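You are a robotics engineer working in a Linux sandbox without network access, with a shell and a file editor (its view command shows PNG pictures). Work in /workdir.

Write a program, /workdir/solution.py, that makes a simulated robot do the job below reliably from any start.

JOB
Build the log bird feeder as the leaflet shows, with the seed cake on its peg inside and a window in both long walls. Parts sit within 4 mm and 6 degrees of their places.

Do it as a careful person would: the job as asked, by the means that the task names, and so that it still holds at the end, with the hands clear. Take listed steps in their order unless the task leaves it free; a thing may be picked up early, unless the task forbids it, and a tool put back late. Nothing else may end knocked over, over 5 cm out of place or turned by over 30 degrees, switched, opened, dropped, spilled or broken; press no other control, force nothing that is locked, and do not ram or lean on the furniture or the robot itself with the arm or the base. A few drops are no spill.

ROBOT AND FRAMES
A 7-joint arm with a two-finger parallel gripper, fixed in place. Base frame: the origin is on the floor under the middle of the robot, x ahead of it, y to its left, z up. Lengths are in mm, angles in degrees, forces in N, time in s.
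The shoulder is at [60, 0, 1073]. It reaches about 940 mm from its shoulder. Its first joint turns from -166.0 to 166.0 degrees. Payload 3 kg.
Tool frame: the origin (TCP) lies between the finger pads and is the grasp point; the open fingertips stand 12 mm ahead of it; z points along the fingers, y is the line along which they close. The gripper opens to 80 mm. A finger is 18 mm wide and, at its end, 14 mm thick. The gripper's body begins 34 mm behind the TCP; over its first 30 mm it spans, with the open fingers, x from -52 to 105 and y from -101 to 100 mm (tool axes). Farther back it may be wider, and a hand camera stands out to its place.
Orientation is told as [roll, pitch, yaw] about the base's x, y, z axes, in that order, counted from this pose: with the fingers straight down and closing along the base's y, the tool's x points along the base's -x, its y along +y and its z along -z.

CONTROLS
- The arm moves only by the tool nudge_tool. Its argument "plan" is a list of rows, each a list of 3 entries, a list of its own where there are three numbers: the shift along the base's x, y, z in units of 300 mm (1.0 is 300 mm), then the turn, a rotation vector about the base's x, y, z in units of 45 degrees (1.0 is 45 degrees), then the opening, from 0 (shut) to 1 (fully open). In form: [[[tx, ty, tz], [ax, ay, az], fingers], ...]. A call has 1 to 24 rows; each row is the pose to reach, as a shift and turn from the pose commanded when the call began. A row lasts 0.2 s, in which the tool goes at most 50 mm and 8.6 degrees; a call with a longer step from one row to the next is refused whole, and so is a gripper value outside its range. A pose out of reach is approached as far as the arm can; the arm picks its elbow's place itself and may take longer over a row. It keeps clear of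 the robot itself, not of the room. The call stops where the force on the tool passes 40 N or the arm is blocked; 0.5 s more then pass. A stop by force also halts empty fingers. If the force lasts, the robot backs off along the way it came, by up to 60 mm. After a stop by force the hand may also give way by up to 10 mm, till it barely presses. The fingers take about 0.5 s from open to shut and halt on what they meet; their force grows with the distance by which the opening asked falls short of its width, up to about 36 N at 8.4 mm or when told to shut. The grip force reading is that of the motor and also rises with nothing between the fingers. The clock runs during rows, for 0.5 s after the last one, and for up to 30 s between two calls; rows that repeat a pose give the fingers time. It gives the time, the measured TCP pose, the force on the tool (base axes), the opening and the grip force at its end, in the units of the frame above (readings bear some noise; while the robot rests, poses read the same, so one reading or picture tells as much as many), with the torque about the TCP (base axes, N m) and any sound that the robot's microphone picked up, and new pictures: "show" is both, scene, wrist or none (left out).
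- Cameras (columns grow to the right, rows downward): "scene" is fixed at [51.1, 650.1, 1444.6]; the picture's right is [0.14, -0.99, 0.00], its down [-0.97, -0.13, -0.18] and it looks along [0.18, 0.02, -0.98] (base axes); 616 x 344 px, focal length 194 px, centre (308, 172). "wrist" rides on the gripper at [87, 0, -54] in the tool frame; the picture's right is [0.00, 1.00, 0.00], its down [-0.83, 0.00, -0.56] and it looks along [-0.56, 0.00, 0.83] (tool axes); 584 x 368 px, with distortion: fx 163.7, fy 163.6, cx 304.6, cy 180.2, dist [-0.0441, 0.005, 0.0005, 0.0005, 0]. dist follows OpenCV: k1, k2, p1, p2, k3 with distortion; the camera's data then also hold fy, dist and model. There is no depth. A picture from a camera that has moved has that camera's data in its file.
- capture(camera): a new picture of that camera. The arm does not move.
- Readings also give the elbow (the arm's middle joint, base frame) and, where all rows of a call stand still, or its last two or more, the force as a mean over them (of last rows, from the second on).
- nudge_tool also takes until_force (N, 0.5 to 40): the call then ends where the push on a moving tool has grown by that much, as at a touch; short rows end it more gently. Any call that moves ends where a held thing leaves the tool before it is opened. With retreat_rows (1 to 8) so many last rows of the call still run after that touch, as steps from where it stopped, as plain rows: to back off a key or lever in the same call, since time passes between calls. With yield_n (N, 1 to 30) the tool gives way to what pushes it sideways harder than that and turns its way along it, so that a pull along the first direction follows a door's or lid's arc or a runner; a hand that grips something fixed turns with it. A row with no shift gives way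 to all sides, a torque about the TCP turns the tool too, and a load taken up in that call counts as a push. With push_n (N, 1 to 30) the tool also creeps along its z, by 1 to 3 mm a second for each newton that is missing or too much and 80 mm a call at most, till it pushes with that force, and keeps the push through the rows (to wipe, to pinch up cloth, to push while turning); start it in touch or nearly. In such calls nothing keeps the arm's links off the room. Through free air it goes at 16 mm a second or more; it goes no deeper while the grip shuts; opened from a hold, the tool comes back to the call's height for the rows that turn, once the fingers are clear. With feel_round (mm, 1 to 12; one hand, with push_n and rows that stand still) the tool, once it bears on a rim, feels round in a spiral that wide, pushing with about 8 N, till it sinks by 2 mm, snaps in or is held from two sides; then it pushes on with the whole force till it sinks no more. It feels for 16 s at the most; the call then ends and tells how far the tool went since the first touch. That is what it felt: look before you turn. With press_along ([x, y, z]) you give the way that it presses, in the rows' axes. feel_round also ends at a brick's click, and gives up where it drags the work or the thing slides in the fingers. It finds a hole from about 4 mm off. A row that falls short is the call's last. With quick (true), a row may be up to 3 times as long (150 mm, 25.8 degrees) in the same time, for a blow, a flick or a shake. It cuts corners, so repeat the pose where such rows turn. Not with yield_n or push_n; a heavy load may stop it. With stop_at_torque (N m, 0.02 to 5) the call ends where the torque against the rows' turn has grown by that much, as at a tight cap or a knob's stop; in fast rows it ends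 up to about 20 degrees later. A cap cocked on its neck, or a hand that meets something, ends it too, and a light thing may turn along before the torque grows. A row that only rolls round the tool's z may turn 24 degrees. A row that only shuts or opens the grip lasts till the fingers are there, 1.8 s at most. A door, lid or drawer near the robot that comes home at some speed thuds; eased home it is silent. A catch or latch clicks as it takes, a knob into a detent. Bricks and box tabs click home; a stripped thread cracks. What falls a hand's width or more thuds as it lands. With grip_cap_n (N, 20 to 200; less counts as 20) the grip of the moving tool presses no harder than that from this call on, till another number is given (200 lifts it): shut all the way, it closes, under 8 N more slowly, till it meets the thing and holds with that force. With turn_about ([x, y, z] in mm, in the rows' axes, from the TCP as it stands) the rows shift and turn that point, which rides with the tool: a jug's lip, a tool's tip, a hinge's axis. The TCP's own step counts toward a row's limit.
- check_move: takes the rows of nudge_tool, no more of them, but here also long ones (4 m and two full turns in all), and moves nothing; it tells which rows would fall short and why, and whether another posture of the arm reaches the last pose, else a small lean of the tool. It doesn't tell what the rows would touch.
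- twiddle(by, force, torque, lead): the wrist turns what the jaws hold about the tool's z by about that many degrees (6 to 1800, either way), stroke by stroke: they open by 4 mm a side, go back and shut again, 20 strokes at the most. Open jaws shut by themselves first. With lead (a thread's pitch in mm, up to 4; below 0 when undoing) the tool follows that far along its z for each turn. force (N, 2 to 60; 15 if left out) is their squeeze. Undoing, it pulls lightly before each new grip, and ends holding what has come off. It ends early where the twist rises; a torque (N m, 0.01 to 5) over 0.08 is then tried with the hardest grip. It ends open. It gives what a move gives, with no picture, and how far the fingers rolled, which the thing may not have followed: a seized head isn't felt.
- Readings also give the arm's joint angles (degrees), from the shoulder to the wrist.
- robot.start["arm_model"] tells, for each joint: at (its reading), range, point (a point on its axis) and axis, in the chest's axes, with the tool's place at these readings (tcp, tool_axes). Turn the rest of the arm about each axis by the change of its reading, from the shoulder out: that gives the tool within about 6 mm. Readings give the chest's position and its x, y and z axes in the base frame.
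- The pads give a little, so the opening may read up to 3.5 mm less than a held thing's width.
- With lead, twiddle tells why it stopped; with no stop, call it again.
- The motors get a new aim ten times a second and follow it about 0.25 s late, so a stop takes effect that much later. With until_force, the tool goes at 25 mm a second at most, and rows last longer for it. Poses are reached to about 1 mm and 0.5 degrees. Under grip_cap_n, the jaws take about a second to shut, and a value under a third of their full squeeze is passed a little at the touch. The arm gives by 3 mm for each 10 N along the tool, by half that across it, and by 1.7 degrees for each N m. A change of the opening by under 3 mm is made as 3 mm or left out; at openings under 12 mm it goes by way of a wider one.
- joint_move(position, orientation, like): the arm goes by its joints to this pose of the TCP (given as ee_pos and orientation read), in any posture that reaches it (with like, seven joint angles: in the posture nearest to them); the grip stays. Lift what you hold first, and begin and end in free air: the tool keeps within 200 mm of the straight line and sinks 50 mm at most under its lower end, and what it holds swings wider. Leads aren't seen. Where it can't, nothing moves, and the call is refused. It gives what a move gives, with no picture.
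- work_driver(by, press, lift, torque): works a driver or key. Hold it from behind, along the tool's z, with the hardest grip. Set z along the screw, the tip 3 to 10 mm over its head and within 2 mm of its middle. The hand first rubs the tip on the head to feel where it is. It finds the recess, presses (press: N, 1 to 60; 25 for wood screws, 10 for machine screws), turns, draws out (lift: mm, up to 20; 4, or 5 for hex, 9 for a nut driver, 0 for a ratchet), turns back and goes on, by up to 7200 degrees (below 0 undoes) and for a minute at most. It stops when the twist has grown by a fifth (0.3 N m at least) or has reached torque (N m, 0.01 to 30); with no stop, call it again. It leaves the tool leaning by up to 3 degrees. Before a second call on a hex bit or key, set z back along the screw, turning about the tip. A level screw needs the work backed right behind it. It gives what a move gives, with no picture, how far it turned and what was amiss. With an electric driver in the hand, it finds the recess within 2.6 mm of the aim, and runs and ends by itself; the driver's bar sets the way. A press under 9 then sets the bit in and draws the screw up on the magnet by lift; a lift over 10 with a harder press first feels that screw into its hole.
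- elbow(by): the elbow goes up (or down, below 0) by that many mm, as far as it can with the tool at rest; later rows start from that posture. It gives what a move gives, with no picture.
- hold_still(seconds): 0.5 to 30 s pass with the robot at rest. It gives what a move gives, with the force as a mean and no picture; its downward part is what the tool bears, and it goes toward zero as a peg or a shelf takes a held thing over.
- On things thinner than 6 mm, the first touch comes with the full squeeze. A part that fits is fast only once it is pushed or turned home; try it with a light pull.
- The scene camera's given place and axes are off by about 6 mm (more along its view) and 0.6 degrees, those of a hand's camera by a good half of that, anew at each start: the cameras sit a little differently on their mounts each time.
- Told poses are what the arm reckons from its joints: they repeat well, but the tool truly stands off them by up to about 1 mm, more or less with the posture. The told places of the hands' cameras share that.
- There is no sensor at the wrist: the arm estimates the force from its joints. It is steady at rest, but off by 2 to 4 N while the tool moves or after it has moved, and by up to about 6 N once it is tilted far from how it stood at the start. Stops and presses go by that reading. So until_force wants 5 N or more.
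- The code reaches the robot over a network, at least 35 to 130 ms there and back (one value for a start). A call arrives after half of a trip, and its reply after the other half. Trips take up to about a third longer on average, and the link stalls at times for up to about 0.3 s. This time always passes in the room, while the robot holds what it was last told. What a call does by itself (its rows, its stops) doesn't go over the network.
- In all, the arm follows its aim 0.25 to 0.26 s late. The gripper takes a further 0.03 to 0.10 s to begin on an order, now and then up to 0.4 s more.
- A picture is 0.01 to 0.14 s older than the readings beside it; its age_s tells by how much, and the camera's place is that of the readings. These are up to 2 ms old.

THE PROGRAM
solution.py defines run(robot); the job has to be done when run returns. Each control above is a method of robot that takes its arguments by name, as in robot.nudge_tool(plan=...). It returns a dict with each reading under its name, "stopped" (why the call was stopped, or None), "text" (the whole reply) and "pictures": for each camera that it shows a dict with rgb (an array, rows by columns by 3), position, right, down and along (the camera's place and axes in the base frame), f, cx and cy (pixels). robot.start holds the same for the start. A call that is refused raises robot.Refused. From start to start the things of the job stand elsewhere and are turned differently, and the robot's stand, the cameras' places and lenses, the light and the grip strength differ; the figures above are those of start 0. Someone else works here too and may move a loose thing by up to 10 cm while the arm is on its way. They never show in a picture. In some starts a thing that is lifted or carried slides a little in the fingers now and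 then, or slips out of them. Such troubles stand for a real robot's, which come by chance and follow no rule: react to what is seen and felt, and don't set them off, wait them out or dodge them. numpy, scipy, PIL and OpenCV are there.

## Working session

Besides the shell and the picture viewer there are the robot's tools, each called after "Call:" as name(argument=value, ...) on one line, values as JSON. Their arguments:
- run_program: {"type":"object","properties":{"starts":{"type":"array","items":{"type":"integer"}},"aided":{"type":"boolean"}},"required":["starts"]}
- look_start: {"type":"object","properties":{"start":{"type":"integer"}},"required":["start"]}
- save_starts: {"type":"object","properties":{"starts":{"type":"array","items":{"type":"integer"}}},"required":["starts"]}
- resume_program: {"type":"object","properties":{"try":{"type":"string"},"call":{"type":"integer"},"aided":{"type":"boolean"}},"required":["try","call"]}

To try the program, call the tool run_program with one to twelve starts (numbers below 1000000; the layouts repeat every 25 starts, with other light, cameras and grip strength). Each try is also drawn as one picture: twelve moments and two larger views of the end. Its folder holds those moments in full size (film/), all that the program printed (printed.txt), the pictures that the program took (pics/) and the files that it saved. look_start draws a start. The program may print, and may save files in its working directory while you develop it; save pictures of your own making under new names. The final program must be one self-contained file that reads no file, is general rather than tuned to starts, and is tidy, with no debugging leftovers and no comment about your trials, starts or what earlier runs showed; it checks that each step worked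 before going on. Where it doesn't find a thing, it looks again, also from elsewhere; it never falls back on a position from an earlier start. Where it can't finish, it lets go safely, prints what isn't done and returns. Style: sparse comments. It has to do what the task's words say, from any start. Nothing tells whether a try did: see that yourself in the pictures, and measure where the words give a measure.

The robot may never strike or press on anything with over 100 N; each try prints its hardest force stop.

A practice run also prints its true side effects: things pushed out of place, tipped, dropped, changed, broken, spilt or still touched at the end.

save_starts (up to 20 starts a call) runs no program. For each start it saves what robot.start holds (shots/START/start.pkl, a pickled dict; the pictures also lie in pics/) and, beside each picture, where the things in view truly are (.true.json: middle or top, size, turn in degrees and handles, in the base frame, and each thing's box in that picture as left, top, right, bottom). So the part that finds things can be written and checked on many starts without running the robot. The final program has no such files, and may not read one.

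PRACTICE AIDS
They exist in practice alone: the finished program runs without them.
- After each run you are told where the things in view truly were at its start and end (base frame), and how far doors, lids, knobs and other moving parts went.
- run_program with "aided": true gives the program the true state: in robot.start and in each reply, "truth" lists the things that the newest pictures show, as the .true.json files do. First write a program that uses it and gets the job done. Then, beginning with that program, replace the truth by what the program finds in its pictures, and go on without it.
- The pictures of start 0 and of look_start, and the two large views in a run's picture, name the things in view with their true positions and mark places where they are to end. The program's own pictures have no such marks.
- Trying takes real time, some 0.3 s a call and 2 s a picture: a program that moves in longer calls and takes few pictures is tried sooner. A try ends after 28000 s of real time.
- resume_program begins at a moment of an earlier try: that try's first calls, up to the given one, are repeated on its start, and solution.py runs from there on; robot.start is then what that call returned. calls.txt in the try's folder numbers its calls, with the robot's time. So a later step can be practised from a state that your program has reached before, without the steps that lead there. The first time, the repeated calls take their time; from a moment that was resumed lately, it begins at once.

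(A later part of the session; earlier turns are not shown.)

```bash
cd /workdir; cat runs/069_start613/printed.txt; cat w/calls.py; wc -l runs/069_start613/calls.txt; ls runs/069_start613 runs/069_start613/pics | head -20; ls runs/069_start613/pics | wc -l; sed -n 520,1100p solution.py
```

```text
Stopped: a part would not go in. Not built in: 1 x perch, 2 x gable, 1 x ridge, 2 x roof half.
import sys,pickle,glob,numpy as np
f=glob.glob(f'/workdir/runs/{sys.argv[1]}*')[0]; st,R=pickle.load(open(f+'/replies.pkl','rb'))
for i in range(int(sys.argv[2]),min(int(sys.argv[3]),len(R))+1):
    n,k,o=R[i-1]
    if n=='capture': print(i,'cap'); continue
    p=k.get('plan'); print(i,n[:5],len(p) if p else '', 'ask %.1f'%(p[-1][2]*80) if p else '', np.round(np.array(p[-1][0])*300,1) if p else '', '->',o.get('t'),o.get('ee_pos'),'w',o.get('width'),'f',o.get('finger_force'),o.get('wrist_force'),(o.get('stopped') or '')[:45])
1101 runs/069_start613/calls.txt
runs/069_start613:
calls.txt
film
film.png
pics
printed.txt
solution.py

runs/069_start613/pics:
000_scene.json
000_scene.png
000_wrist.json
000_wrist.png
002_wrist.json
002_wrist.png
004_wrist.json
004_wrist.png
007_wrist.json
007_wrist.png
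009_wrist.json
628

    def cells(self, points):
        index = np.round((np.asarray(points)[..., :2] - self.low) / self.cell).astype(int)
        return np.clip(index[..., 1], 0, len(self.rgb) - 1), np.clip(index[..., 0], 0, self.rgb.shape[1] - 1)


def footprint_kernels(shape, pose):
    """For each colour of the part's top, a kernel that rewards it inside and punishes it around."""
    half = int(shape.radius / CELL) + 5
    top = np.full((2 * half + 1,) * 2, -1)
    spots = apply(pose, shape.spots)
    upward = np.nonzero(shape.normals @ pose[2, :3] > 0.3)[0]
    for k in upward[np.argsort(spots[upward, 2])]:
        column, row = np.round(spots[k, :2] / CELL).astype(int) + half
        top[row - 1:row + 2, column - 1:column + 2] = shape.hues[k]
    outline = cv2.convexHull(np.round((apply(pose, shape.corners)[:, :2] / CELL + half) * 16).astype(np.int32))
    body = cv2.fillConvexPoly(np.zeros(top.shape, np.uint8), outline, 1, shift=4)
    ring = (cv2.dilate(body, np.ones((7, 7))) - cv2.dilate(body, np.ones((3, 3)))).astype(np.float32)
    ring[:, ~body.any(0)] *= body.sum(1).max() / body.sum(0).max() / 2 + 0.5
    kernels = {hue: ((top == hue) & (body > 0)).astype(np.float32) for hue in set(top[body > 0]) - {-1}}
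    kernels = {hue: k for hue, k in kernels.items() if k.sum() > 0.08 * body.sum()}
    main = max(kernels, key=lambda hue: kernels[hue].sum())
    kernels = {hue: k / k.sum() / len(kernels) for hue, k in kernels.items()}
    kernels[main] -= 0.7 * ring / ring.sum()
    return kernels


def best_matches(mosaic, maps, kernels, yaws, count, apart, least=0.3):
    best, best_yaw = np.full(mosaic.rgb.shape[:2], -1, np.float32), np.zeros(mosaic.rgb.shape[:2])
    for yaw in yaws:
        score = 0
        for hue, kernel in kernels.items():
            spin = cv2.getRotationMatrix2D((len(kernel) // 2,) * 2, -float(yaw), 1)
            score = score + cv2.filter2D(maps[hue], -1, cv2.warpAffine(kernel, spin, kernel.shape), borderType=cv2.BORDER_CONSTANT)
        best_yaw[score > best] = yaw
        best = np.maximum(best, score)
    for _ in range(count):
        cell = np.unravel_index(best.argmax(), best.shape)
        if best[cell] < least:
            return
        yield mosaic.points[cell][:2], best_yaw[cell]
        offset = (mosaic.points - mosaic.points[cell]) @ turn(Z, best_yaw[cell])[:3, :3]
        best[(abs(offset[..., 0]) < apart[0]) & (abs(offset[..., 1]) < apart[1])] = -1


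def edge_share(parts, views, others):
    """The share of the parts' edges that the pictures show, with most weight on the least supported direction."""
    found, expected = np.zeros((3, 3)), np.eye(3) * 1e-3
    for part, view in itertools.product(parts, views):
        chosen = visible_edges(part, view, [*parts, *others])
        if len(chosen) >= 10:
            points, pixels, normals, rates = edge_geometry(part, view, chosen)
            error, strength = view.find_edges(pixels, normals, 2)
            jacobian = twist_rates(points, rates, parts[0].middle)[:, [0, 1, 5 if parts[0].kind != "cake" else 2]] / np.median(norm(rates))
            expected += jacobian.T @ jacobian
            found += jacobian.T @ (jacobian * (np.clip(strength / 4 - 0.5, 0, 1) * np.exp(-(error / 0.9) ** 2))[:, None])
    shares = np.linalg.eigvals(np.linalg.solve(expected, found)).real
    return float(shares.min() + shares.mean()) / 2


def visible_faces(part, view, others):
    """Points on the faces that the picture should show, and their colours."""
    spots, normals = apply(part.pose, part.shape.spots), part.shape.normals @ part.pose[:3, :3].T
    facing = np.nonzero((normals * (view.eye - spots)).sum(1) > 0.4 * norm(view.eye - spots))[0]
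    facing = facing[view.sees(spots[facing], [part] + part.near(others))]
    return spots[facing], part.shape.hues[facing]


def colour_share(parts, views, others, mat):
    """The share of the parts' faces that show their colours."""
    matches = [[0]]
    for part, view in itertools.product(parts, views):
        spots, hues = visible_faces(part, view, [*parts, *others])
        if len(spots):
            tints = tint(view.colours(view.project(spots)[None])[0], mat)
            matches += [likeness(tints, hue, SHADE)[hues == hue] for hue in set(hues)]
    return float(np.concatenate(matches).mean())


def evidence(parts, views, others, mat):
    return edge_share(parts, views, others) * colour_share(parts, views, others, mat)


def nearest_views(views, point, count):
    views = [v for v in views if len(v.sees(point + 20 * np.array([X, -X, Y, -Y]))) > 2]
    return sorted(views, key=lambda v: norm(v.eye - point))[:count]


def overlap(a, b, depth):
    """Whether a good share of what lies this deep under the faces of `a` is at or in `b`."""
    points = apply(inv(b.pose) @ a.pose, a.shape.spots - depth * a.shape.normals)
    return bool(a.near([b], 0)) and (b.shape.distance(points) < 1.5).mean() > 0.08


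def refit(part, views, others, mat):
    """Fits a loose part to the views and scores it."""
    scale = max([1] + [300 / norm(v.eye - part.middle) for v in views])
    slack, axes = PROPPED if part.propped or part.standing else FLAT, np.eye(3)
    if part.kind == "cake":
        slack, axes = slack * (1, 1, 1, 1, 1, 1e-4), part.pose[:3, :3]
    fit([part], views, others, (4 * scale, 3 * scale, 3, 2, 1.5), slack, axes)
    part.score = evidence([part], views, others, mat)
    return part


def settle(part, views, others, mat):
    return refit(part, nearest_views(views, part.middle, 3), others, mat)


def bedding(parts, table, centre):
    """A relief of what could bear a fallen part: without the pegs, and a little widened."""
    relief = Relief([p.skin for p in parts], table, centre, 240, 2.0)
    for change, size in ((cv2.dilate, 3), (cv2.erode, 7), (cv2.dilate, 9)):
        relief.heights = change(relief.heights, np.ones((size, size)))
    return relief


def propping(relief, spots, yaw, half):
    """The height and tilt of a line that lies on the relief with its middle over each spot."""
    xs = np.linspace(-half, half, 20)
    tops = relief.heights[relief.index(spots[:, None] + np.outer(xs, turn(Z, yaw)[:3, 0]))]
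    slopes = (tops[:, None, 10:] - tops[:, :10, None]) / (xs[10:] - xs[:10, None])
    heights = (tops[:, None, 10:] - slopes * xs[10:]).reshape(len(spots), -1)
    return heights.max(1), np.degrees(np.arctan(slopes.reshape(heights.shape)[np.arange(len(spots)), heights.argmax(1)]))


def prop(part, others, table):
    """Lifts a part that lies on the table onto the others in its way."""
    [height], [tilt] = propping(bedding(others, table, part.middle), part.middle[None], heading(part.pose[:, 0]), part.shape.high[0])
    part.pose, part.propped = moved(part.pose, (height - table) * Z, tilt * np.cross(part.pose[:3, 0], Z)), True
    return part


def lopsided(kind, roll):
    return kind in ("floor", "roof half") or roll % 180 != 0


def guesses(family, spot, yaw, table):
    for kind, roll in family:
        for flip in (0, 180) if lopsided(kind, roll) else (0,):
            pose = shift(spot[0], spot[1], table) @ turn(Z, yaw + flip) @ resting(kind, roll)
            yield Part(kind, pose, propped=roll % (180 if kind == "cake" else 45) > 0)


def leanings(cake):
    """The cake about the same middle, leaning every way."""
    for tilt, towards in itertools.product((18, 36, 54, 72), range(0, 360, 30)):
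        yield Part("cake", shift(*cake.middle) @ turn(Z, towards) @ turn(X, tilt) @ shift(*-cake.shape.middle), propped=True)


def freedom(part, views, others, table, mat):
    """The share of the ground just round the part that shows no unknown wood."""
    outline = np.vstack([part.skin[::25] * (1, 1, 0) + (dx, dy, table) for dx in (-10, 10) for dy in (-10, 10)])
    pixels = [(view, view.project(outline[view.sees(outline, [part] + part.near(others))])) for view in nearest_views(views, part.middle, 3)]
    return np.concatenate([[1]] + [warmth(view.colours(seen[None])[0], mat) < 0.42 for view, seen in pixels if len(seen)]).mean()


def tell_window(part, views, others, mat):
    """Settles on which side a window log is cut out, by what shows through it; it stays doubtful if the views don't tell."""
    wood = {}
    for kind, z in (("notch-up log", 21.5), ("notch-down log", 2.5)):
        gap_points, shares = np.array(list(itertools.product(np.linspace(-22, 22, 9), (-4, 0, 4), [z]))), [[0.5] * 6]
        for view in nearest_views(views, part.middle, 8):
            eye = apply(inv(part.pose), view.eye)
            beyond = gap_points + 40 * (gap_points - eye) / norm(gap_points - eye)[:, None]
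            clear = apply(part.pose, gap_points[~np.any([SHAPES[kind].hides(beyond + d * Y, eye) for d in (1.5, -1.5)], axis=0)])
            pixels = view.project(clear[view.sees(clear, part.near(others))])
            shares += [likeness(tint(view.colours(pixels[None])[0], mat), RUST, SHADE)] if len(pixels) else []
        wood[kind] = np.concatenate(shares).mean()
    part.doubtful = np.ptp(list(wood.values())) < 0.35
    part.kind = part.kind if part.doubtful else min(wood, key=wood.get)


def identify(part, family, views, others, table, mat):
    """The member of the family that fits best about where this part lies."""
    tried = [copy.copy(part)] if part.propped else []
    for nudge in ((0, 0), (0, 7), (0, -7), (10, 0), (-10, 0), (0, 13), (0, -13)):
        yaw = heading(part.pose[:, 0])
        for guess in guesses(family, part.middle + turn(Z, yaw)[:3, :2] @ nudge, yaw, table):
            tried.append(settle(prop(guess, others, table) if part.propped else guess, views, others, mat))
        best = max(tried, key=lambda p: p.score - 0.06 * p.propped)
        if best.score > SURE:
            break
        part = best if best.score > FOUND else part
    if ("cake", 90) in family and (best.propped or best.score < SURE):
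        tried += [settle(guess, views, others, mat) for guess in leanings(best)]
        best = max(tried, key=lambda p: p.score - 0.06 * p.propped)
    for trial in sorted((p for p in tried if p.propped), key=lambda p: -p.score)[:4] * 2:
        if best.score < SURE and trial.score > FOUND / 3:
            best = max(copy.copy(best), settle(trial, views, others, mat), key=lambda p: p.score - 0.06 * p.propped)
    if best.score < SURE:
        best.score *= min(freedom(best, views, others, table, mat) / 0.9, 1) ** 4
    if piece(best.kind) == "window log":
        tell_window(best, views, others, mat)
    if best.kind == "cake" and best.propped:
        best.pose = best.pose @ turn(Z, heading(best.pose[2]) - 90)
    return best


def distinct(parts, known):
    """The best of the parts first, without those that stand in another's place; only well-seen ones may touch another."""
    kept = []
    for part in sorted(parts, key=lambda p: -p.score):
        depth = 5 * (part.score > LIKELY)
        if not any(overlap(part, p, depth) or overlap(p, part, depth) for p in [*kept, *known]):
            kept.append(part)
    return kept


def candidates(kind, roll, count, views, low, high, table, mat, known, lift=0):
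    """Spots and headings where the colours of a part show, if it lies this high over the table."""
    shape, rest = SHAPES[kind], resting(kind, roll)
    extent = np.ptp(apply(rest, shape.corners), axis=0)
    mosaic = Mosaic(views, low, high, table + lift + (10 if kind == "roof half" else min(0.7 * extent[2], 24)))
    kernels, tints, unclaimed = footprint_kernels(shape, rest), tint(mosaic.rgb, mat), ~mosaic.covered(known, 3)
    maps = {hue: likeness(tints, hue) * np.maximum(unclaimed, 0.5 * (lift > 0)) for hue in kernels}
    yaws = [0] if (kind, roll) == ("cake", 0) else np.arange(0, 360 if lopsided(kind, roll) else 180, 4)
    return best_matches(mosaic, maps, kernels, yaws, count, extent * (0.5, 0.8, 0))


def detect(family, count, views, low, high, table, mat, known=(), least=0.2, lifts=(0,)):
    """Finds up to `count` parts on the table or, with lifts, on the known ones; a family lists look-alikes as (kind, roll)."""
    found = []
    for (kind, roll), lift in itertools.product(family, lifts):
        for spot, yaw in candidates(kind, roll, 2 * count + 2, views, low, high, table, mat, known, lift) if roll % 90 == 0 else ():
            found += [settle(prop(p, known, table) if lift else p, views, known, mat) for p in guesses([(kind, roll)], spot, yaw, table)]
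    chosen = distinct([p for p in found if p.score > least / 5], known)[:count + 4]
    for k, part in enumerate(chosen):
        others = [p for p in chosen if p is not part and p.score > FOUND / 2] + list(known)
        chosen[k] = identify(part, family, views, others, table, mat)
    return distinct([p for p in chosen if p.score > least], known)[:count]


def strangeness(views, known, layers, hue, mat):
    """On each layer of points: the edges that no known part explains, as doubled directions, and how well the hue shows."""
    edges, colours = np.zeros(layers.shape[:3], np.complex64), np.zeros(layers.shape[:3], np.float32)
    for view in views:
        strange = np.ones(view.image.shape[:2], np.float32)
        for part in known:
            x, y = np.int32(view.project(apply(part.pose, part.shape.points[visible_edges(part, view, known)])) + 0.5).T
            strange[y, x] = 0
        strange = cv2.erode(strange, np.ones((3, 3)))
        for k, points in enumerate(layers):
            rgb, steepness = view.overlook(points)
            tones = np.log(rgb + 10) @ TONES.T
            doubled = ((cv2.Sobel(tones, -1, 1, 0) - 1j * cv2.Sobel(tones, -1, 0, 1)) ** 2).sum(-1)
            weight = cv2.remap(strange, np.float32(view.project(points)), None, cv2.INTER_LINEAR) * (steepness > 0.4)
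            edges[k] += gaussian_filter(weight * doubled / (abs(doubled) + 0.09), 0.8)
            colours[k] += likeness(tint(rgb, mat), hue, SHADE)
    return edges / len(views), colours / len(views)


def landmarks(shape, rest, count=30):
    """As many points each on the lengthwise edges, cross edges and faces that show from above, and the edges' directions."""
    along, up = shape.along @ rest[:3, :3].T, (shape.left + shape.right) @ rest[2, :3]
< truncated lines 286-349 >
...image / np.float32(64), mat)
    maps = np.array([cv2.GaussianBlur(likeness(tints, hue, SHADE), (0, 0), 2) for hue in range(len(HUES))])
    offsets = grid((-132, -132), (133, 133), 0, 6).reshape(-1, 3)
    rim = np.array([(x, y, 0) for x, y in itertools.product(*np.linspace(floor.low - 9, floor.high + 9, 16).T[:2])])
    rim = rim[floor.distance(rim) > 8]
    for yaw in range(-60, 61, 5):
        spin = shift(*centre) @ turn(Z, yaw) @ shift(*-centre)
        turned = [Part(p.kind, spin @ p.pose) for p in house]
        spots, hues = map(np.concatenate, zip(*(visible_faces(p, view, turned + others) for p in turned)))
        around = apply(turned[0].pose, rim)
        around, every = around[view.sees(around, turned + others)], len(spots) // 150 + 1
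        spots, hues = np.vstack([spots[::every], around]), np.concatenate([hues[::every], np.full(len(around), MAT)])
        pixels = view.project(spots + offsets[:, None])
        x, y = np.moveaxis(np.int32(pixels * view.framed(pixels)[..., None]), -1, 0)
        scores = maps[hues, y, x].mean(1)
        options.append((scores.max(), shift(*offsets[scores.argmax()]) @ spin))
    return [move for _, move in sorted(options, key=lambda option: -option[0])[:count]]


def find_leaflet(views, low, high, table, mat, facing):
    """The leaflet, in a list; it stands like a tent and is found by its lower edge on the mat."""
    mosaic = Mosaic(views, low, high, table + 5)
    maps = {hue: likeness(tint(mosaic.rgb, mat), hue) for hue in (PAPER, MAT)}
    x, y = np.meshgrid(*[np.arange(-80, 81) * CELL] * 2)
    sheet = (abs(x) < 210) & (y > 0) & (y < 40)
    around = (abs(x) < 235) & (y > -20) & (y < 40) & ~sheet
    sheet, around = np.float32(sheet / sheet.sum()), np.float32(around / around.sum())
    kernels = {PAPER: sheet - around, MAT: around - sheet}
    for spot, yaw in best_matches(mosaic, maps, kernels, facing - 90 + np.arange(-60, 61, 2), 1, (0, 0), 0.8):
        leaflet = Part("leaflet", shift(*spot, table) @ turn(Z, yaw))
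        fit([leaflet], sorted(views, key=lambda v: norm(v.eye - leaflet.pose[:3, 3]))[:5], reaches=(6, 4, 3, 2))
        return [leaflet]
    return []


class Ground:
    """The extent of the mat, and points that outline unknown things on it."""

    def __init__(self, views, low, high, table, mat, known):
        self.mosaic = Mosaic(views, low, high, table, 6.0)
        claimed = np.any([self.mosaic.covered([p], np.clip(0.6 * p.shape.high[2], 12, 30)) for p in known], axis=0)
        bare = (likeness(tint(self.mosaic.rgb, mat), MAT) > 0.5) & (self.mosaic.steepness > 0.6)
        _, labels = cv2.connectedComponents(cv2.erode(np.uint8(bare), np.ones((3, 3))))
        beside = labels[self.mosaic.covered(known[:1], 60) & (labels > 0)]
        outline = cv2.convexHull(cv2.findNonZero(np.uint8(labels == np.bincount(beside, minlength=2).argmax())))
        self.mat = cv2.fillConvexPoly(np.zeros_like(labels, np.uint8), outline, 1) > 0
        inside, outside = (cv2.distanceTransform(np.uint8(mask), cv2.DIST_L2, 5) for mask in (self.mat, ~self.mat))
        self.insets = (inside - outside) * self.mosaic.cell
        heights, misfits = np.r_[8:80:8, 80:280:20], []
        solid = unknown = self.mat & ~claimed
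        for height in heights:
            rgb, steepness = map(np.array, zip(*(view.overlook(np.resize(self.mosaic.points[solid] + height * Z, (solid.sum() // 500 + 1, 500, 3)))
                                                 for view in views)))
            rgb, seen = rgb.reshape(len(views), -1, 3)[:, :solid.sum()], steepness.reshape(len(views), -1)[:, :solid.sum()] > 0.45
            colours, spread, filled = np.log(rgb + 10), np.full(solid.shape, 0.4), solid.copy()
            colours -= (colours * seen[..., None]).sum(0) / (seen.sum(0)[..., None] + 1e-6)
            spread[solid] = np.minimum(((norm(colours) * seen).sum(0) + 0.05) / np.maximum(seen.sum(0) - 1, 0.1), 0.4)
            filled[solid] = ~((likeness(tint(rgb, mat), MAT) > 0.5) & seen).any(0)
            solid, unknown = filled, filled if height == heights[0] else unknown
            misfits.append(np.where(solid, cv2.blur(spread * unknown, (7, 7)), np.inf))
        tops = cv2.dilate(np.float32(heights[np.argmin(misfits, axis=0)] * unknown), np.ones((3, 3)))
        self.clutter = self.mosaic.points[unknown] + np.outer(tops[unknown] + 8, Z)

    def explain(self, part):
        """Forgets the unknown things that were this part."""
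        points = apply(inv(part.pose), self.clutter * (1, 1, 0) + part.middle * Z)
        self.clutter = self.clutter[part.shape.distance(points) > 24]

    def holds(self, points):
        return self.mat[self.mosaic.cells(points)].all(-1)

    def on_table(self, part):
        return self.insets[self.mosaic.cells(part.middle)] > -100

    def exposure(self, points):
        """By how much the points are nearer to the mat's edge than is safe."""
        return np.maximum(110 - self.insets[self.mosaic.cells(points)], 0)


def warmth(rgb, mat):
    red, _, blue = np.moveaxis(rgb / mat, -1, 0)
    return (red - blue) / (red + 0.16)


def table_height(views, low, high, mat):
    """The height at which the views agree best on the wooden things."""
    def agreement(height):
        rgb, steepness = map(np.array, zip(*(view.overlook(grid(low, high, height, 8.0)) for view in views)))
        seen = steepness > 0.6
        warm = np.clip(warmth(rgb, mat) - 0.23, 0, 0.2) * seen
        pairs = warm.sum(0) ** 2 - (warm ** 2).sum(0)
        return pairs.sum() / (((warm ** 2).sum(0) * (seen.sum(0) - 1)).sum() + 1e-6)

    rough = max(np.arange(560, views[0].eye[2] - 150, 20), key=agreement)
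    return max(rough + np.arange(-16, 17, 2), key=agreement) - 10


def find_table(views, low, high):
    """The table's height and the colour of its grey mat; the hand's white body shows the light's colour."""
    grey = np.median([view.image[-8:, 250:350] for view in views], axis=(0, 1, 2)) / 64 * (0.68, 0.73, 0.76)
    table = table_height(views, low, high, grey)
    mosaic = Mosaic(views, low, high, table, 6.0)
    around = cv2.blur(np.float32(warmth(mosaic.rgb, grey) > 0.33), (20, 20)) > 0.15
    plain = np.vstack([mosaic.rgb[around & (tint(mosaic.rgb, grey)[1] < 0.1) & (mosaic.steepness > 0.6)], grey])
    return table, np.median(plain[plain[:, 1] >= np.percentile(plain[:, 1], 35)], axis=0)


# ---------------------------------------------------------------- the leaflet's steps

def roof_slot(side, raised=0):
    """A roof half on its pegs; with its eave raised by some degrees it rests on its upper edge."""
    return turn(Z, side) @ shift(45 + raised / 8, 0, 113.6 + 0.73 * raised) @ turn(Z, -90) @ turn(X, raised - SLOPE) @ shift(0, 14.6, -3.25)


def across(height):
    return [shift(x, 0, height) @ turn(Z, 90) for x in (58, -58)]


def lengthwise(height):
    return [shift(0, y, height) for y in (44, -44)]


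# Each step has a kind, its places on the floor and the step that it rests on.
STEPS = [("cake", [shift(0, 0, 15)], None), ("short log", across(16.2), None), ("notch-up log", lengthwise(28.5), 1),
         ("short log", across(40.7), 2), ("notch-down log", lengthwise(53), 3), ("short log", across(65.2), 4),
         ("perch", [shift(0, -88, 15)], None), ("gable", lengthwise(77.5), 5), ("ridge", [shift(0, 0, 106) @ turn(Z, 90)], 7),
         ("roof half", [roof_slot(0), roof_slot(180)], 7)]

# How wide each kind is in the fingers, how far from its middle it rests, how deep its seat is, and how high it may read when home.
Build = namedtuple("Build", "width span depth play")
BUILD = {"cake": Build(49.6, 0, 20, 1), "short log": Build(18, 44, 6, 1), "notch-up log": Build(18, 58, 6, 1),
         "notch-down log": Build(18, 58, 6, 1), "perch": Build(9.6, 40, 12, 1.4), "gable": Build(18, 58, 6, 0.2),
         "ridge": Build(13.6, 44, 21, 1.3), "roof half": Build(11.3, 44, 22, 1)}
Rest = namedtuple("Rest", "regrasps pose release")
STOCK = Counter(piece(kind) for kind, slots, _ in STEPS for _ in slots)

# The peg or post by which a part is turned up from its side: where and at what angle it is pinched, and its width.
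PIVOTS = {"gable": ((46.5, 7, 54.6), 70, 6), "perch": ((40, 10, 10.2), 65, 15.8)}


@functools.cache
def rests(kind):
    """The ways that a part can lie: the regrasps to get it upright, its pose, and a pose from which it settles into that."""
    ways = [(0, 0, 0, 0)]
    if piece(kind) in ("short log", "window log", "ridge"):
        rolls = (90, -90, 180) if kind == "ridge" else (90, -90, 180, 45, -45, 135, -135)
        ways += [(1, 0, 90, 0), (1, 0, -90, 0)] + [(2, roll, 0, 0) for roll in rolls]
    elif kind in PIVOTS:
        ways += [(0, 0, 0, 15), (0, 0, 0, -15), (1, 90, 0, 0), (1, -90, 0, 0)]
    elif kind == "cake":
        ways += [(0, 0, 0, d * lean) for lean in (20, 35, 45) for d in (1, -1)] + [(1, 90, 0, 0)]
    return [Rest(regrasps, resting(kind, roll, pitch), resting(kind, roll + lean, pitch)) for regrasps, roll, pitch, lean in ways]


def best_rest(kind, tool, opening):
    """The way nearest to upright in which the part can be put down from this hold; long parts are stood on end on the way."""
    for rest in rests(kind):
        if (rest.release @ tool)[2, 2] < -UPRIGHT:
            lowest = apply(rest.release @ tool, hand_points(opening))[:, 2].min()
            if lowest > -3:
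                return rest._replace(release=moved(rest.release, max(1 - lowest, 0) * Z))
    return Rest(3, None, None)


def variants(kind):
    """The ways to bring a part into its slot, as poses in the slot's frame with their costs."""
    if kind == "roof half":
        return [(inv(roof_slot(0)) @ roof_slot(0, raised), raised / 2) for raised in (0, 6, 12)]
    return [(turn(Z, angle), 0) for angle in range(0, 360, 15 if kind == "cake" else 180)]


# ---------------------------------------------------------------- planning

SHOULDER = np.array([60, 0, 1073])
UPPER_ARM, FOREARM = 326.6, 392.8
DOWN = turn(Y, 180)
FINGER = Shape((0, finger_solids(0)[:2])).skin
BODY = Shape((0, [box((-32, 32), (-102, 102), (-100, -34)) + [plane((d * 12, 0, 10), (d * 22, 0, -34)) for d in (1, -1)],
                  box((-53, 0), (-40, 40), (-100, -46)), box((0, 80), (-16, 16), (-100, -46)),
                  box((68, 116), (-18, 18), (-95, -42))]), spacing=6).skin
WRIST = Shape((0, [cone(0, 0, (-260, -100), 60, sides=8)]), spacing=30).skin
SET_ASIDE = 15.0
UPRIGHT = 0.55  # the least downward share of the fingers' direction
Grasp = namedtuple("Grasp", "cost part tool roll width opening slide", defaults=[None] * 5)


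@functools.lru_cache(64)
def hand_points(opening):
    finger = FINGER + opening / 2 * Y
    return np.vstack([BODY[BODY[:, 2] > -90], WRIST, finger, finger * (1, -1, 1)]).astype(np.float32)


def twist(poses):
    """The hand's yaw against the line from the shoulder, in the range that the wrist turns through."""
    return wrap(heading(-poses[..., :2, 0].T) - heading((poses[..., :3, 3] - SHOULDER).T) - 45) + 45


def strain(poses):
    """How awkward each tool pose is for the arm; infinite where it is out of reach."""
    axis = poses[:, :3, 2]
    back = SHOULDER - (poses[:, :3, 3] - 207 * axis)
    along, outward = (back * axis).sum(1), -back[:, :2] / norm(back[:, :2])[:, None]
    stretch, wrung = np.hypot(along, norm(back - along[:, None] * axis) - 88), abs(twist(poses) - 45)
    forearm = 77.8 - np.degrees(np.arctan2(back[:, 2], norm(back[:, :2]) - 88)) - corner(FOREARM, stretch, UPPER_ARM)
    folded = np.degrees(np.arctan2((axis[:, :2] * outward).sum(1), -axis[:, 2])) - forearm
    cost = np.maximum(abs(stretch - 460) - 220, 0) / 10 + np.maximum(wrung - 100, 0) / 25 + np.maximum(folded, 0) / 4
    return np.where((stretch > 190) & (stretch < 710) & (wrung < 157) & (folded < 48) & (axis[:, 2] < -UPRIGHT), cost, np.inf)


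class Relief:
    """The heights of everything on the table around a spot."""

    def __init__(self, clouds, table, centre, extent=300, cell=1.0):
        self.low, self.cell, self.widened = np.float32(centre[:2] - extent), cell, {}
        self.heights = np.full((int(2 * extent / cell),) * 2, table, np.float32)
        points = np.vstack(clouds)
        points = points[(abs(points[:, :2] - centre[:2]) < extent - cell).all(1)]
        np.maximum.at(self.heights, self.index(points), np.float32(points[:, 2]))

    def index(self, points):
        cells = np.clip((points[..., :2] - self.low) / self.cell, 0, len(self.heights) - 1).astype(np.int32)
        return cells[..., 0], cells[..., 1]

    def room(self, poses, points, margin):
        """How far the points, carried by each pose, stay above the things widened by the margin."""
        if margin not in self.widened:
            x, y = np.meshgrid(*[np.arange(-(margin // self.cell), margin // self.cell + 1) * self.cell] * 2)
            self.widened[margin] = cv2.dilate(self.heights, np.uint8(np.hypot(x, y) <= margin))
        poses = np.float32(poses)
        world = np.float32(points) @ poses[:, :3, :3].transpose(0, 2, 1) + poses[:, None, :3, 3]
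        return (world[..., 2] - self.widened[margin][self.index(world)]).min(1)

    def crowding(self, poses, opening, least=1.5):
        """A cost for how near the hand comes to things; infinite where it would touch."""
        cost, points = strain(poses), hand_points(opening)
        for margin, price in ((least, np.inf), (3, 3), (6, 1)):
            open_ = np.nonzero(np.isfinite(cost))[0]
            cost[open_[self.room(poses[open_], points, margin) < margin - 0.1]] += price
        return cost


def bearing(shape, tool, width):
    """The share of the pads that bears on a part."""
    pads = list(itertools.product(np.linspace(-7.5, 7.5, 6), (width / 2 - 1, 1 - width / 2), np.linspace(-4.5, 10.5, 6)))
    return (shape.distance(apply(tool, pads)) < 0).mean()


def pinches(kind, rest):
    """Tool poses from above, across the part as it lies, with their costs and the part's width there."""
    shape = SHAPES[kind]
    top, steps = apply(rest, shape.corners)[:, 2].max(), (shape.high[0] - 5) // 9
    if kind == "cake":
        rest = turn(Z, 90) @ rest  # on its rim, too, it is taken across its width
    for pitch in (0, 10, -10, 20, -20, 30, -30, 45, -45):
        lowest = 12 * np.cos(np.radians(pitch)) + 9 * np.sin(np.radians(abs(pitch))) + (9.2 if kind == "roof half" else 1.6)
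        spots = itertools.product(np.arange(-steps, steps + 1) * 9, np.arange(lowest, top + 9, 3))
        for x, z in [(0, top / 2 + rise) for rise in (5.25, 8.25, 11.25, 14.25)] if kind == "cake" else spots:
            pose = inv(rest) @ shift(x, 0, z) @ turn(Y, pitch) @ DOWN
            skin = apply(inv(pose), shape.skin)
            between = skin[(abs(skin[:, 0]) < 9) & (abs(skin[:, 2] - 3) < 9), 1]
            if len(between) and np.ptp(between) < 60:
                pose, width = pose @ shift(y=(between.min() + between.max()) / 2), round(np.ptp(between), 1)
                touching = bearing(shape, pose, width)
```

View /workdir/runs/069_start613/film.png

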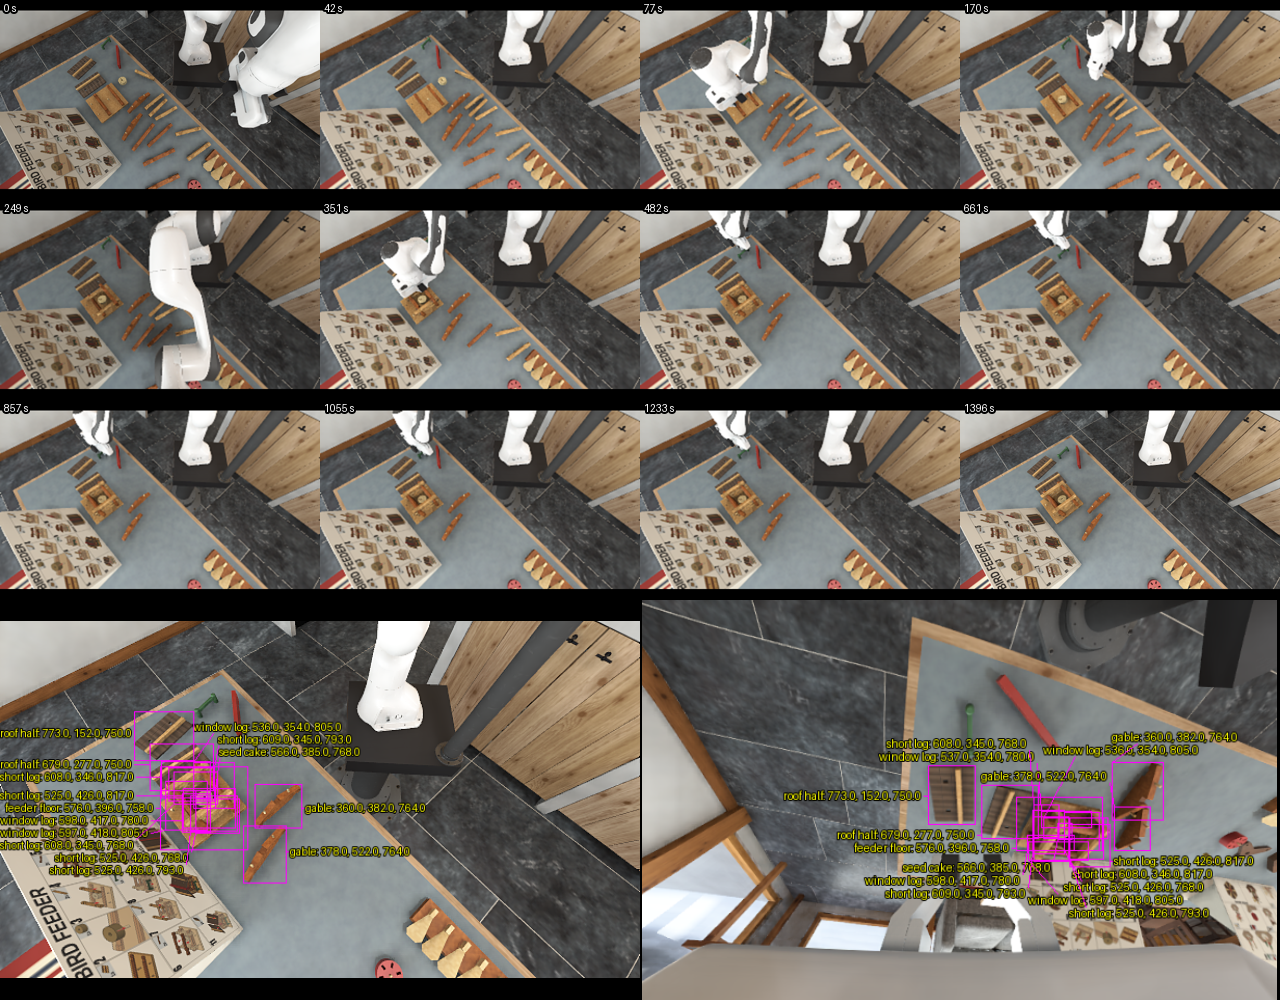

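```bash
cd /workdir; cut -c1-260 runs/069_start613/calls.txt | sed -n 255,330p; cat w/around.py; cat w/allpics.py
```

```text
255 421.0 s nudge_tool
256 422.4 s nudge_tool
257 422.5 s capture
258 423.4 s nudge_tool
259 425.8 s nudge_tool
260 427.1 s nudge_tool
261 428.3 s nudge_tool
262 433.9 s nudge_tool
263 435.6 s nudge_tool
264 435.7 s capture
265 437.4 s nudge_tool
266 437.5 s capture
267 438.6 s nudge_tool
268 439.6 s nudge_tool
269 441.4 s nudge_tool
270 442.4 s nudge_tool
271 443.8 s nudge_tool
272 445.4 s nudge_tool
273 445.5 s capture
274 451.3 s nudge_tool
275 451.4 s capture
276 452.2 s nudge_tool
277 454.6 s nudge_tool
278 456.0 s nudge_tool
279 457.2 s nudge_tool
280 458.8 s nudge_tool
281 458.9 s capture
282 460.5 s nudge_tool
283 460.6 s capture
284 461.7 s nudge_tool
285 463.8 s nudge_tool
286 464.9 s nudge_tool
287 466.6 s nudge_tool
288 466.6 s capture
289 468.8 s nudge_tool
290 468.8 s capture
291 469.7 s nudge_tool
292 472.1 s nudge_tool
293 473.5 s nudge_tool
294 474.6 s nudge_tool
295 474.8 s capture
296 476.1 s nudge_tool
297 476.2 s capture
298 477.5 s nudge_tool
299 479.2 s nudge_tool
300 480.6 s nudge_tool
301 482.2 s nudge_tool
302 482.3 s capture
303 484.4 s nudge_tool
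304 484.7 s capture
305 485.5 s nudge_tool
306 487.9 s nudge_tool
307 489.3 s nudge_tool
308 490.5 s nudge_tool
309 490.6 s capture
310 492.0 s nudge_tool
311 492.1 s capture
312 493.4 s nudge_tool
313 495.2 s nudge_tool
314 497.0 s nudge_tool
315 498.6 s nudge_tool
316 498.7 s capture
317 500.8 s nudge_tool
318 500.9 s capture
319 501.7 s nudge_tool
320 504.1 s nudge_tool
321 505.5 s nudge_tool
322 506.7 s nudge_tool
323 506.8 s capture
324 508.2 s nudge_tool
325 508.3 s capture
326 509.4 s nudge_tool
327 511.3 s nudge_tool
328 512.7 s nudge_tool
329 514.3 s nudge_tool
330 514.4 s capture
import sys,glob,os
from PIL import Image, ImageDraw
batch=sys.argv[1]; ev=[a.split(':') for a in sys.argv[2:]]
W,H=409,258
sheet=Image.new('RGB',(W*4,H*len(ev)))
for r,(s,n) in enumerate(ev):
    pics=sorted(glob.glob(f'runs/{batch}_start{s}/pics/*_wrist.png'))
    k=[os.path.basename(p)[:3] for p in pics].index(n)
    for c,i in enumerate(range(k-2,k+2)):
        im=Image.open(pics[i]).convert('RGB').crop((90,20,520,291)).resize((W,H),Image.LANCZOS)
        ImageDraw.Draw(im).text((3,3),s+' '+os.path.basename(pics[i])[:3],fill=(255,255,0))
        sheet.paste(im,(c*W,r*H))
sheet.save('/tmp/around.png')
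import sys,glob,os
from PIL import Image, ImageDraw
run,a,b=sys.argv[1],int(sys.argv[2]),int(sys.argv[3])
pics=[p for p in sorted(glob.glob(f'runs/{run}/pics/*_wrist.png')) if a<=int(os.path.basename(p)[:3])<=b]
W,H=409,308
sheet=Image.new('RGB',(W*4,H*((len(pics)+3)//4)))
for i,p in enumerate(pics):
    im=Image.open(p).convert('RGB').crop((150,50,460,283)).resize((W,H),Image.LANCZOS)
    ImageDraw.Draw(im).text((3,3),os.path.basename(p)[:3],fill=(255,255,0))
    sheet.paste(im,(i%4*W,i//4*H))
sheet.save('/tmp/all.png'); print(len(pics))
```

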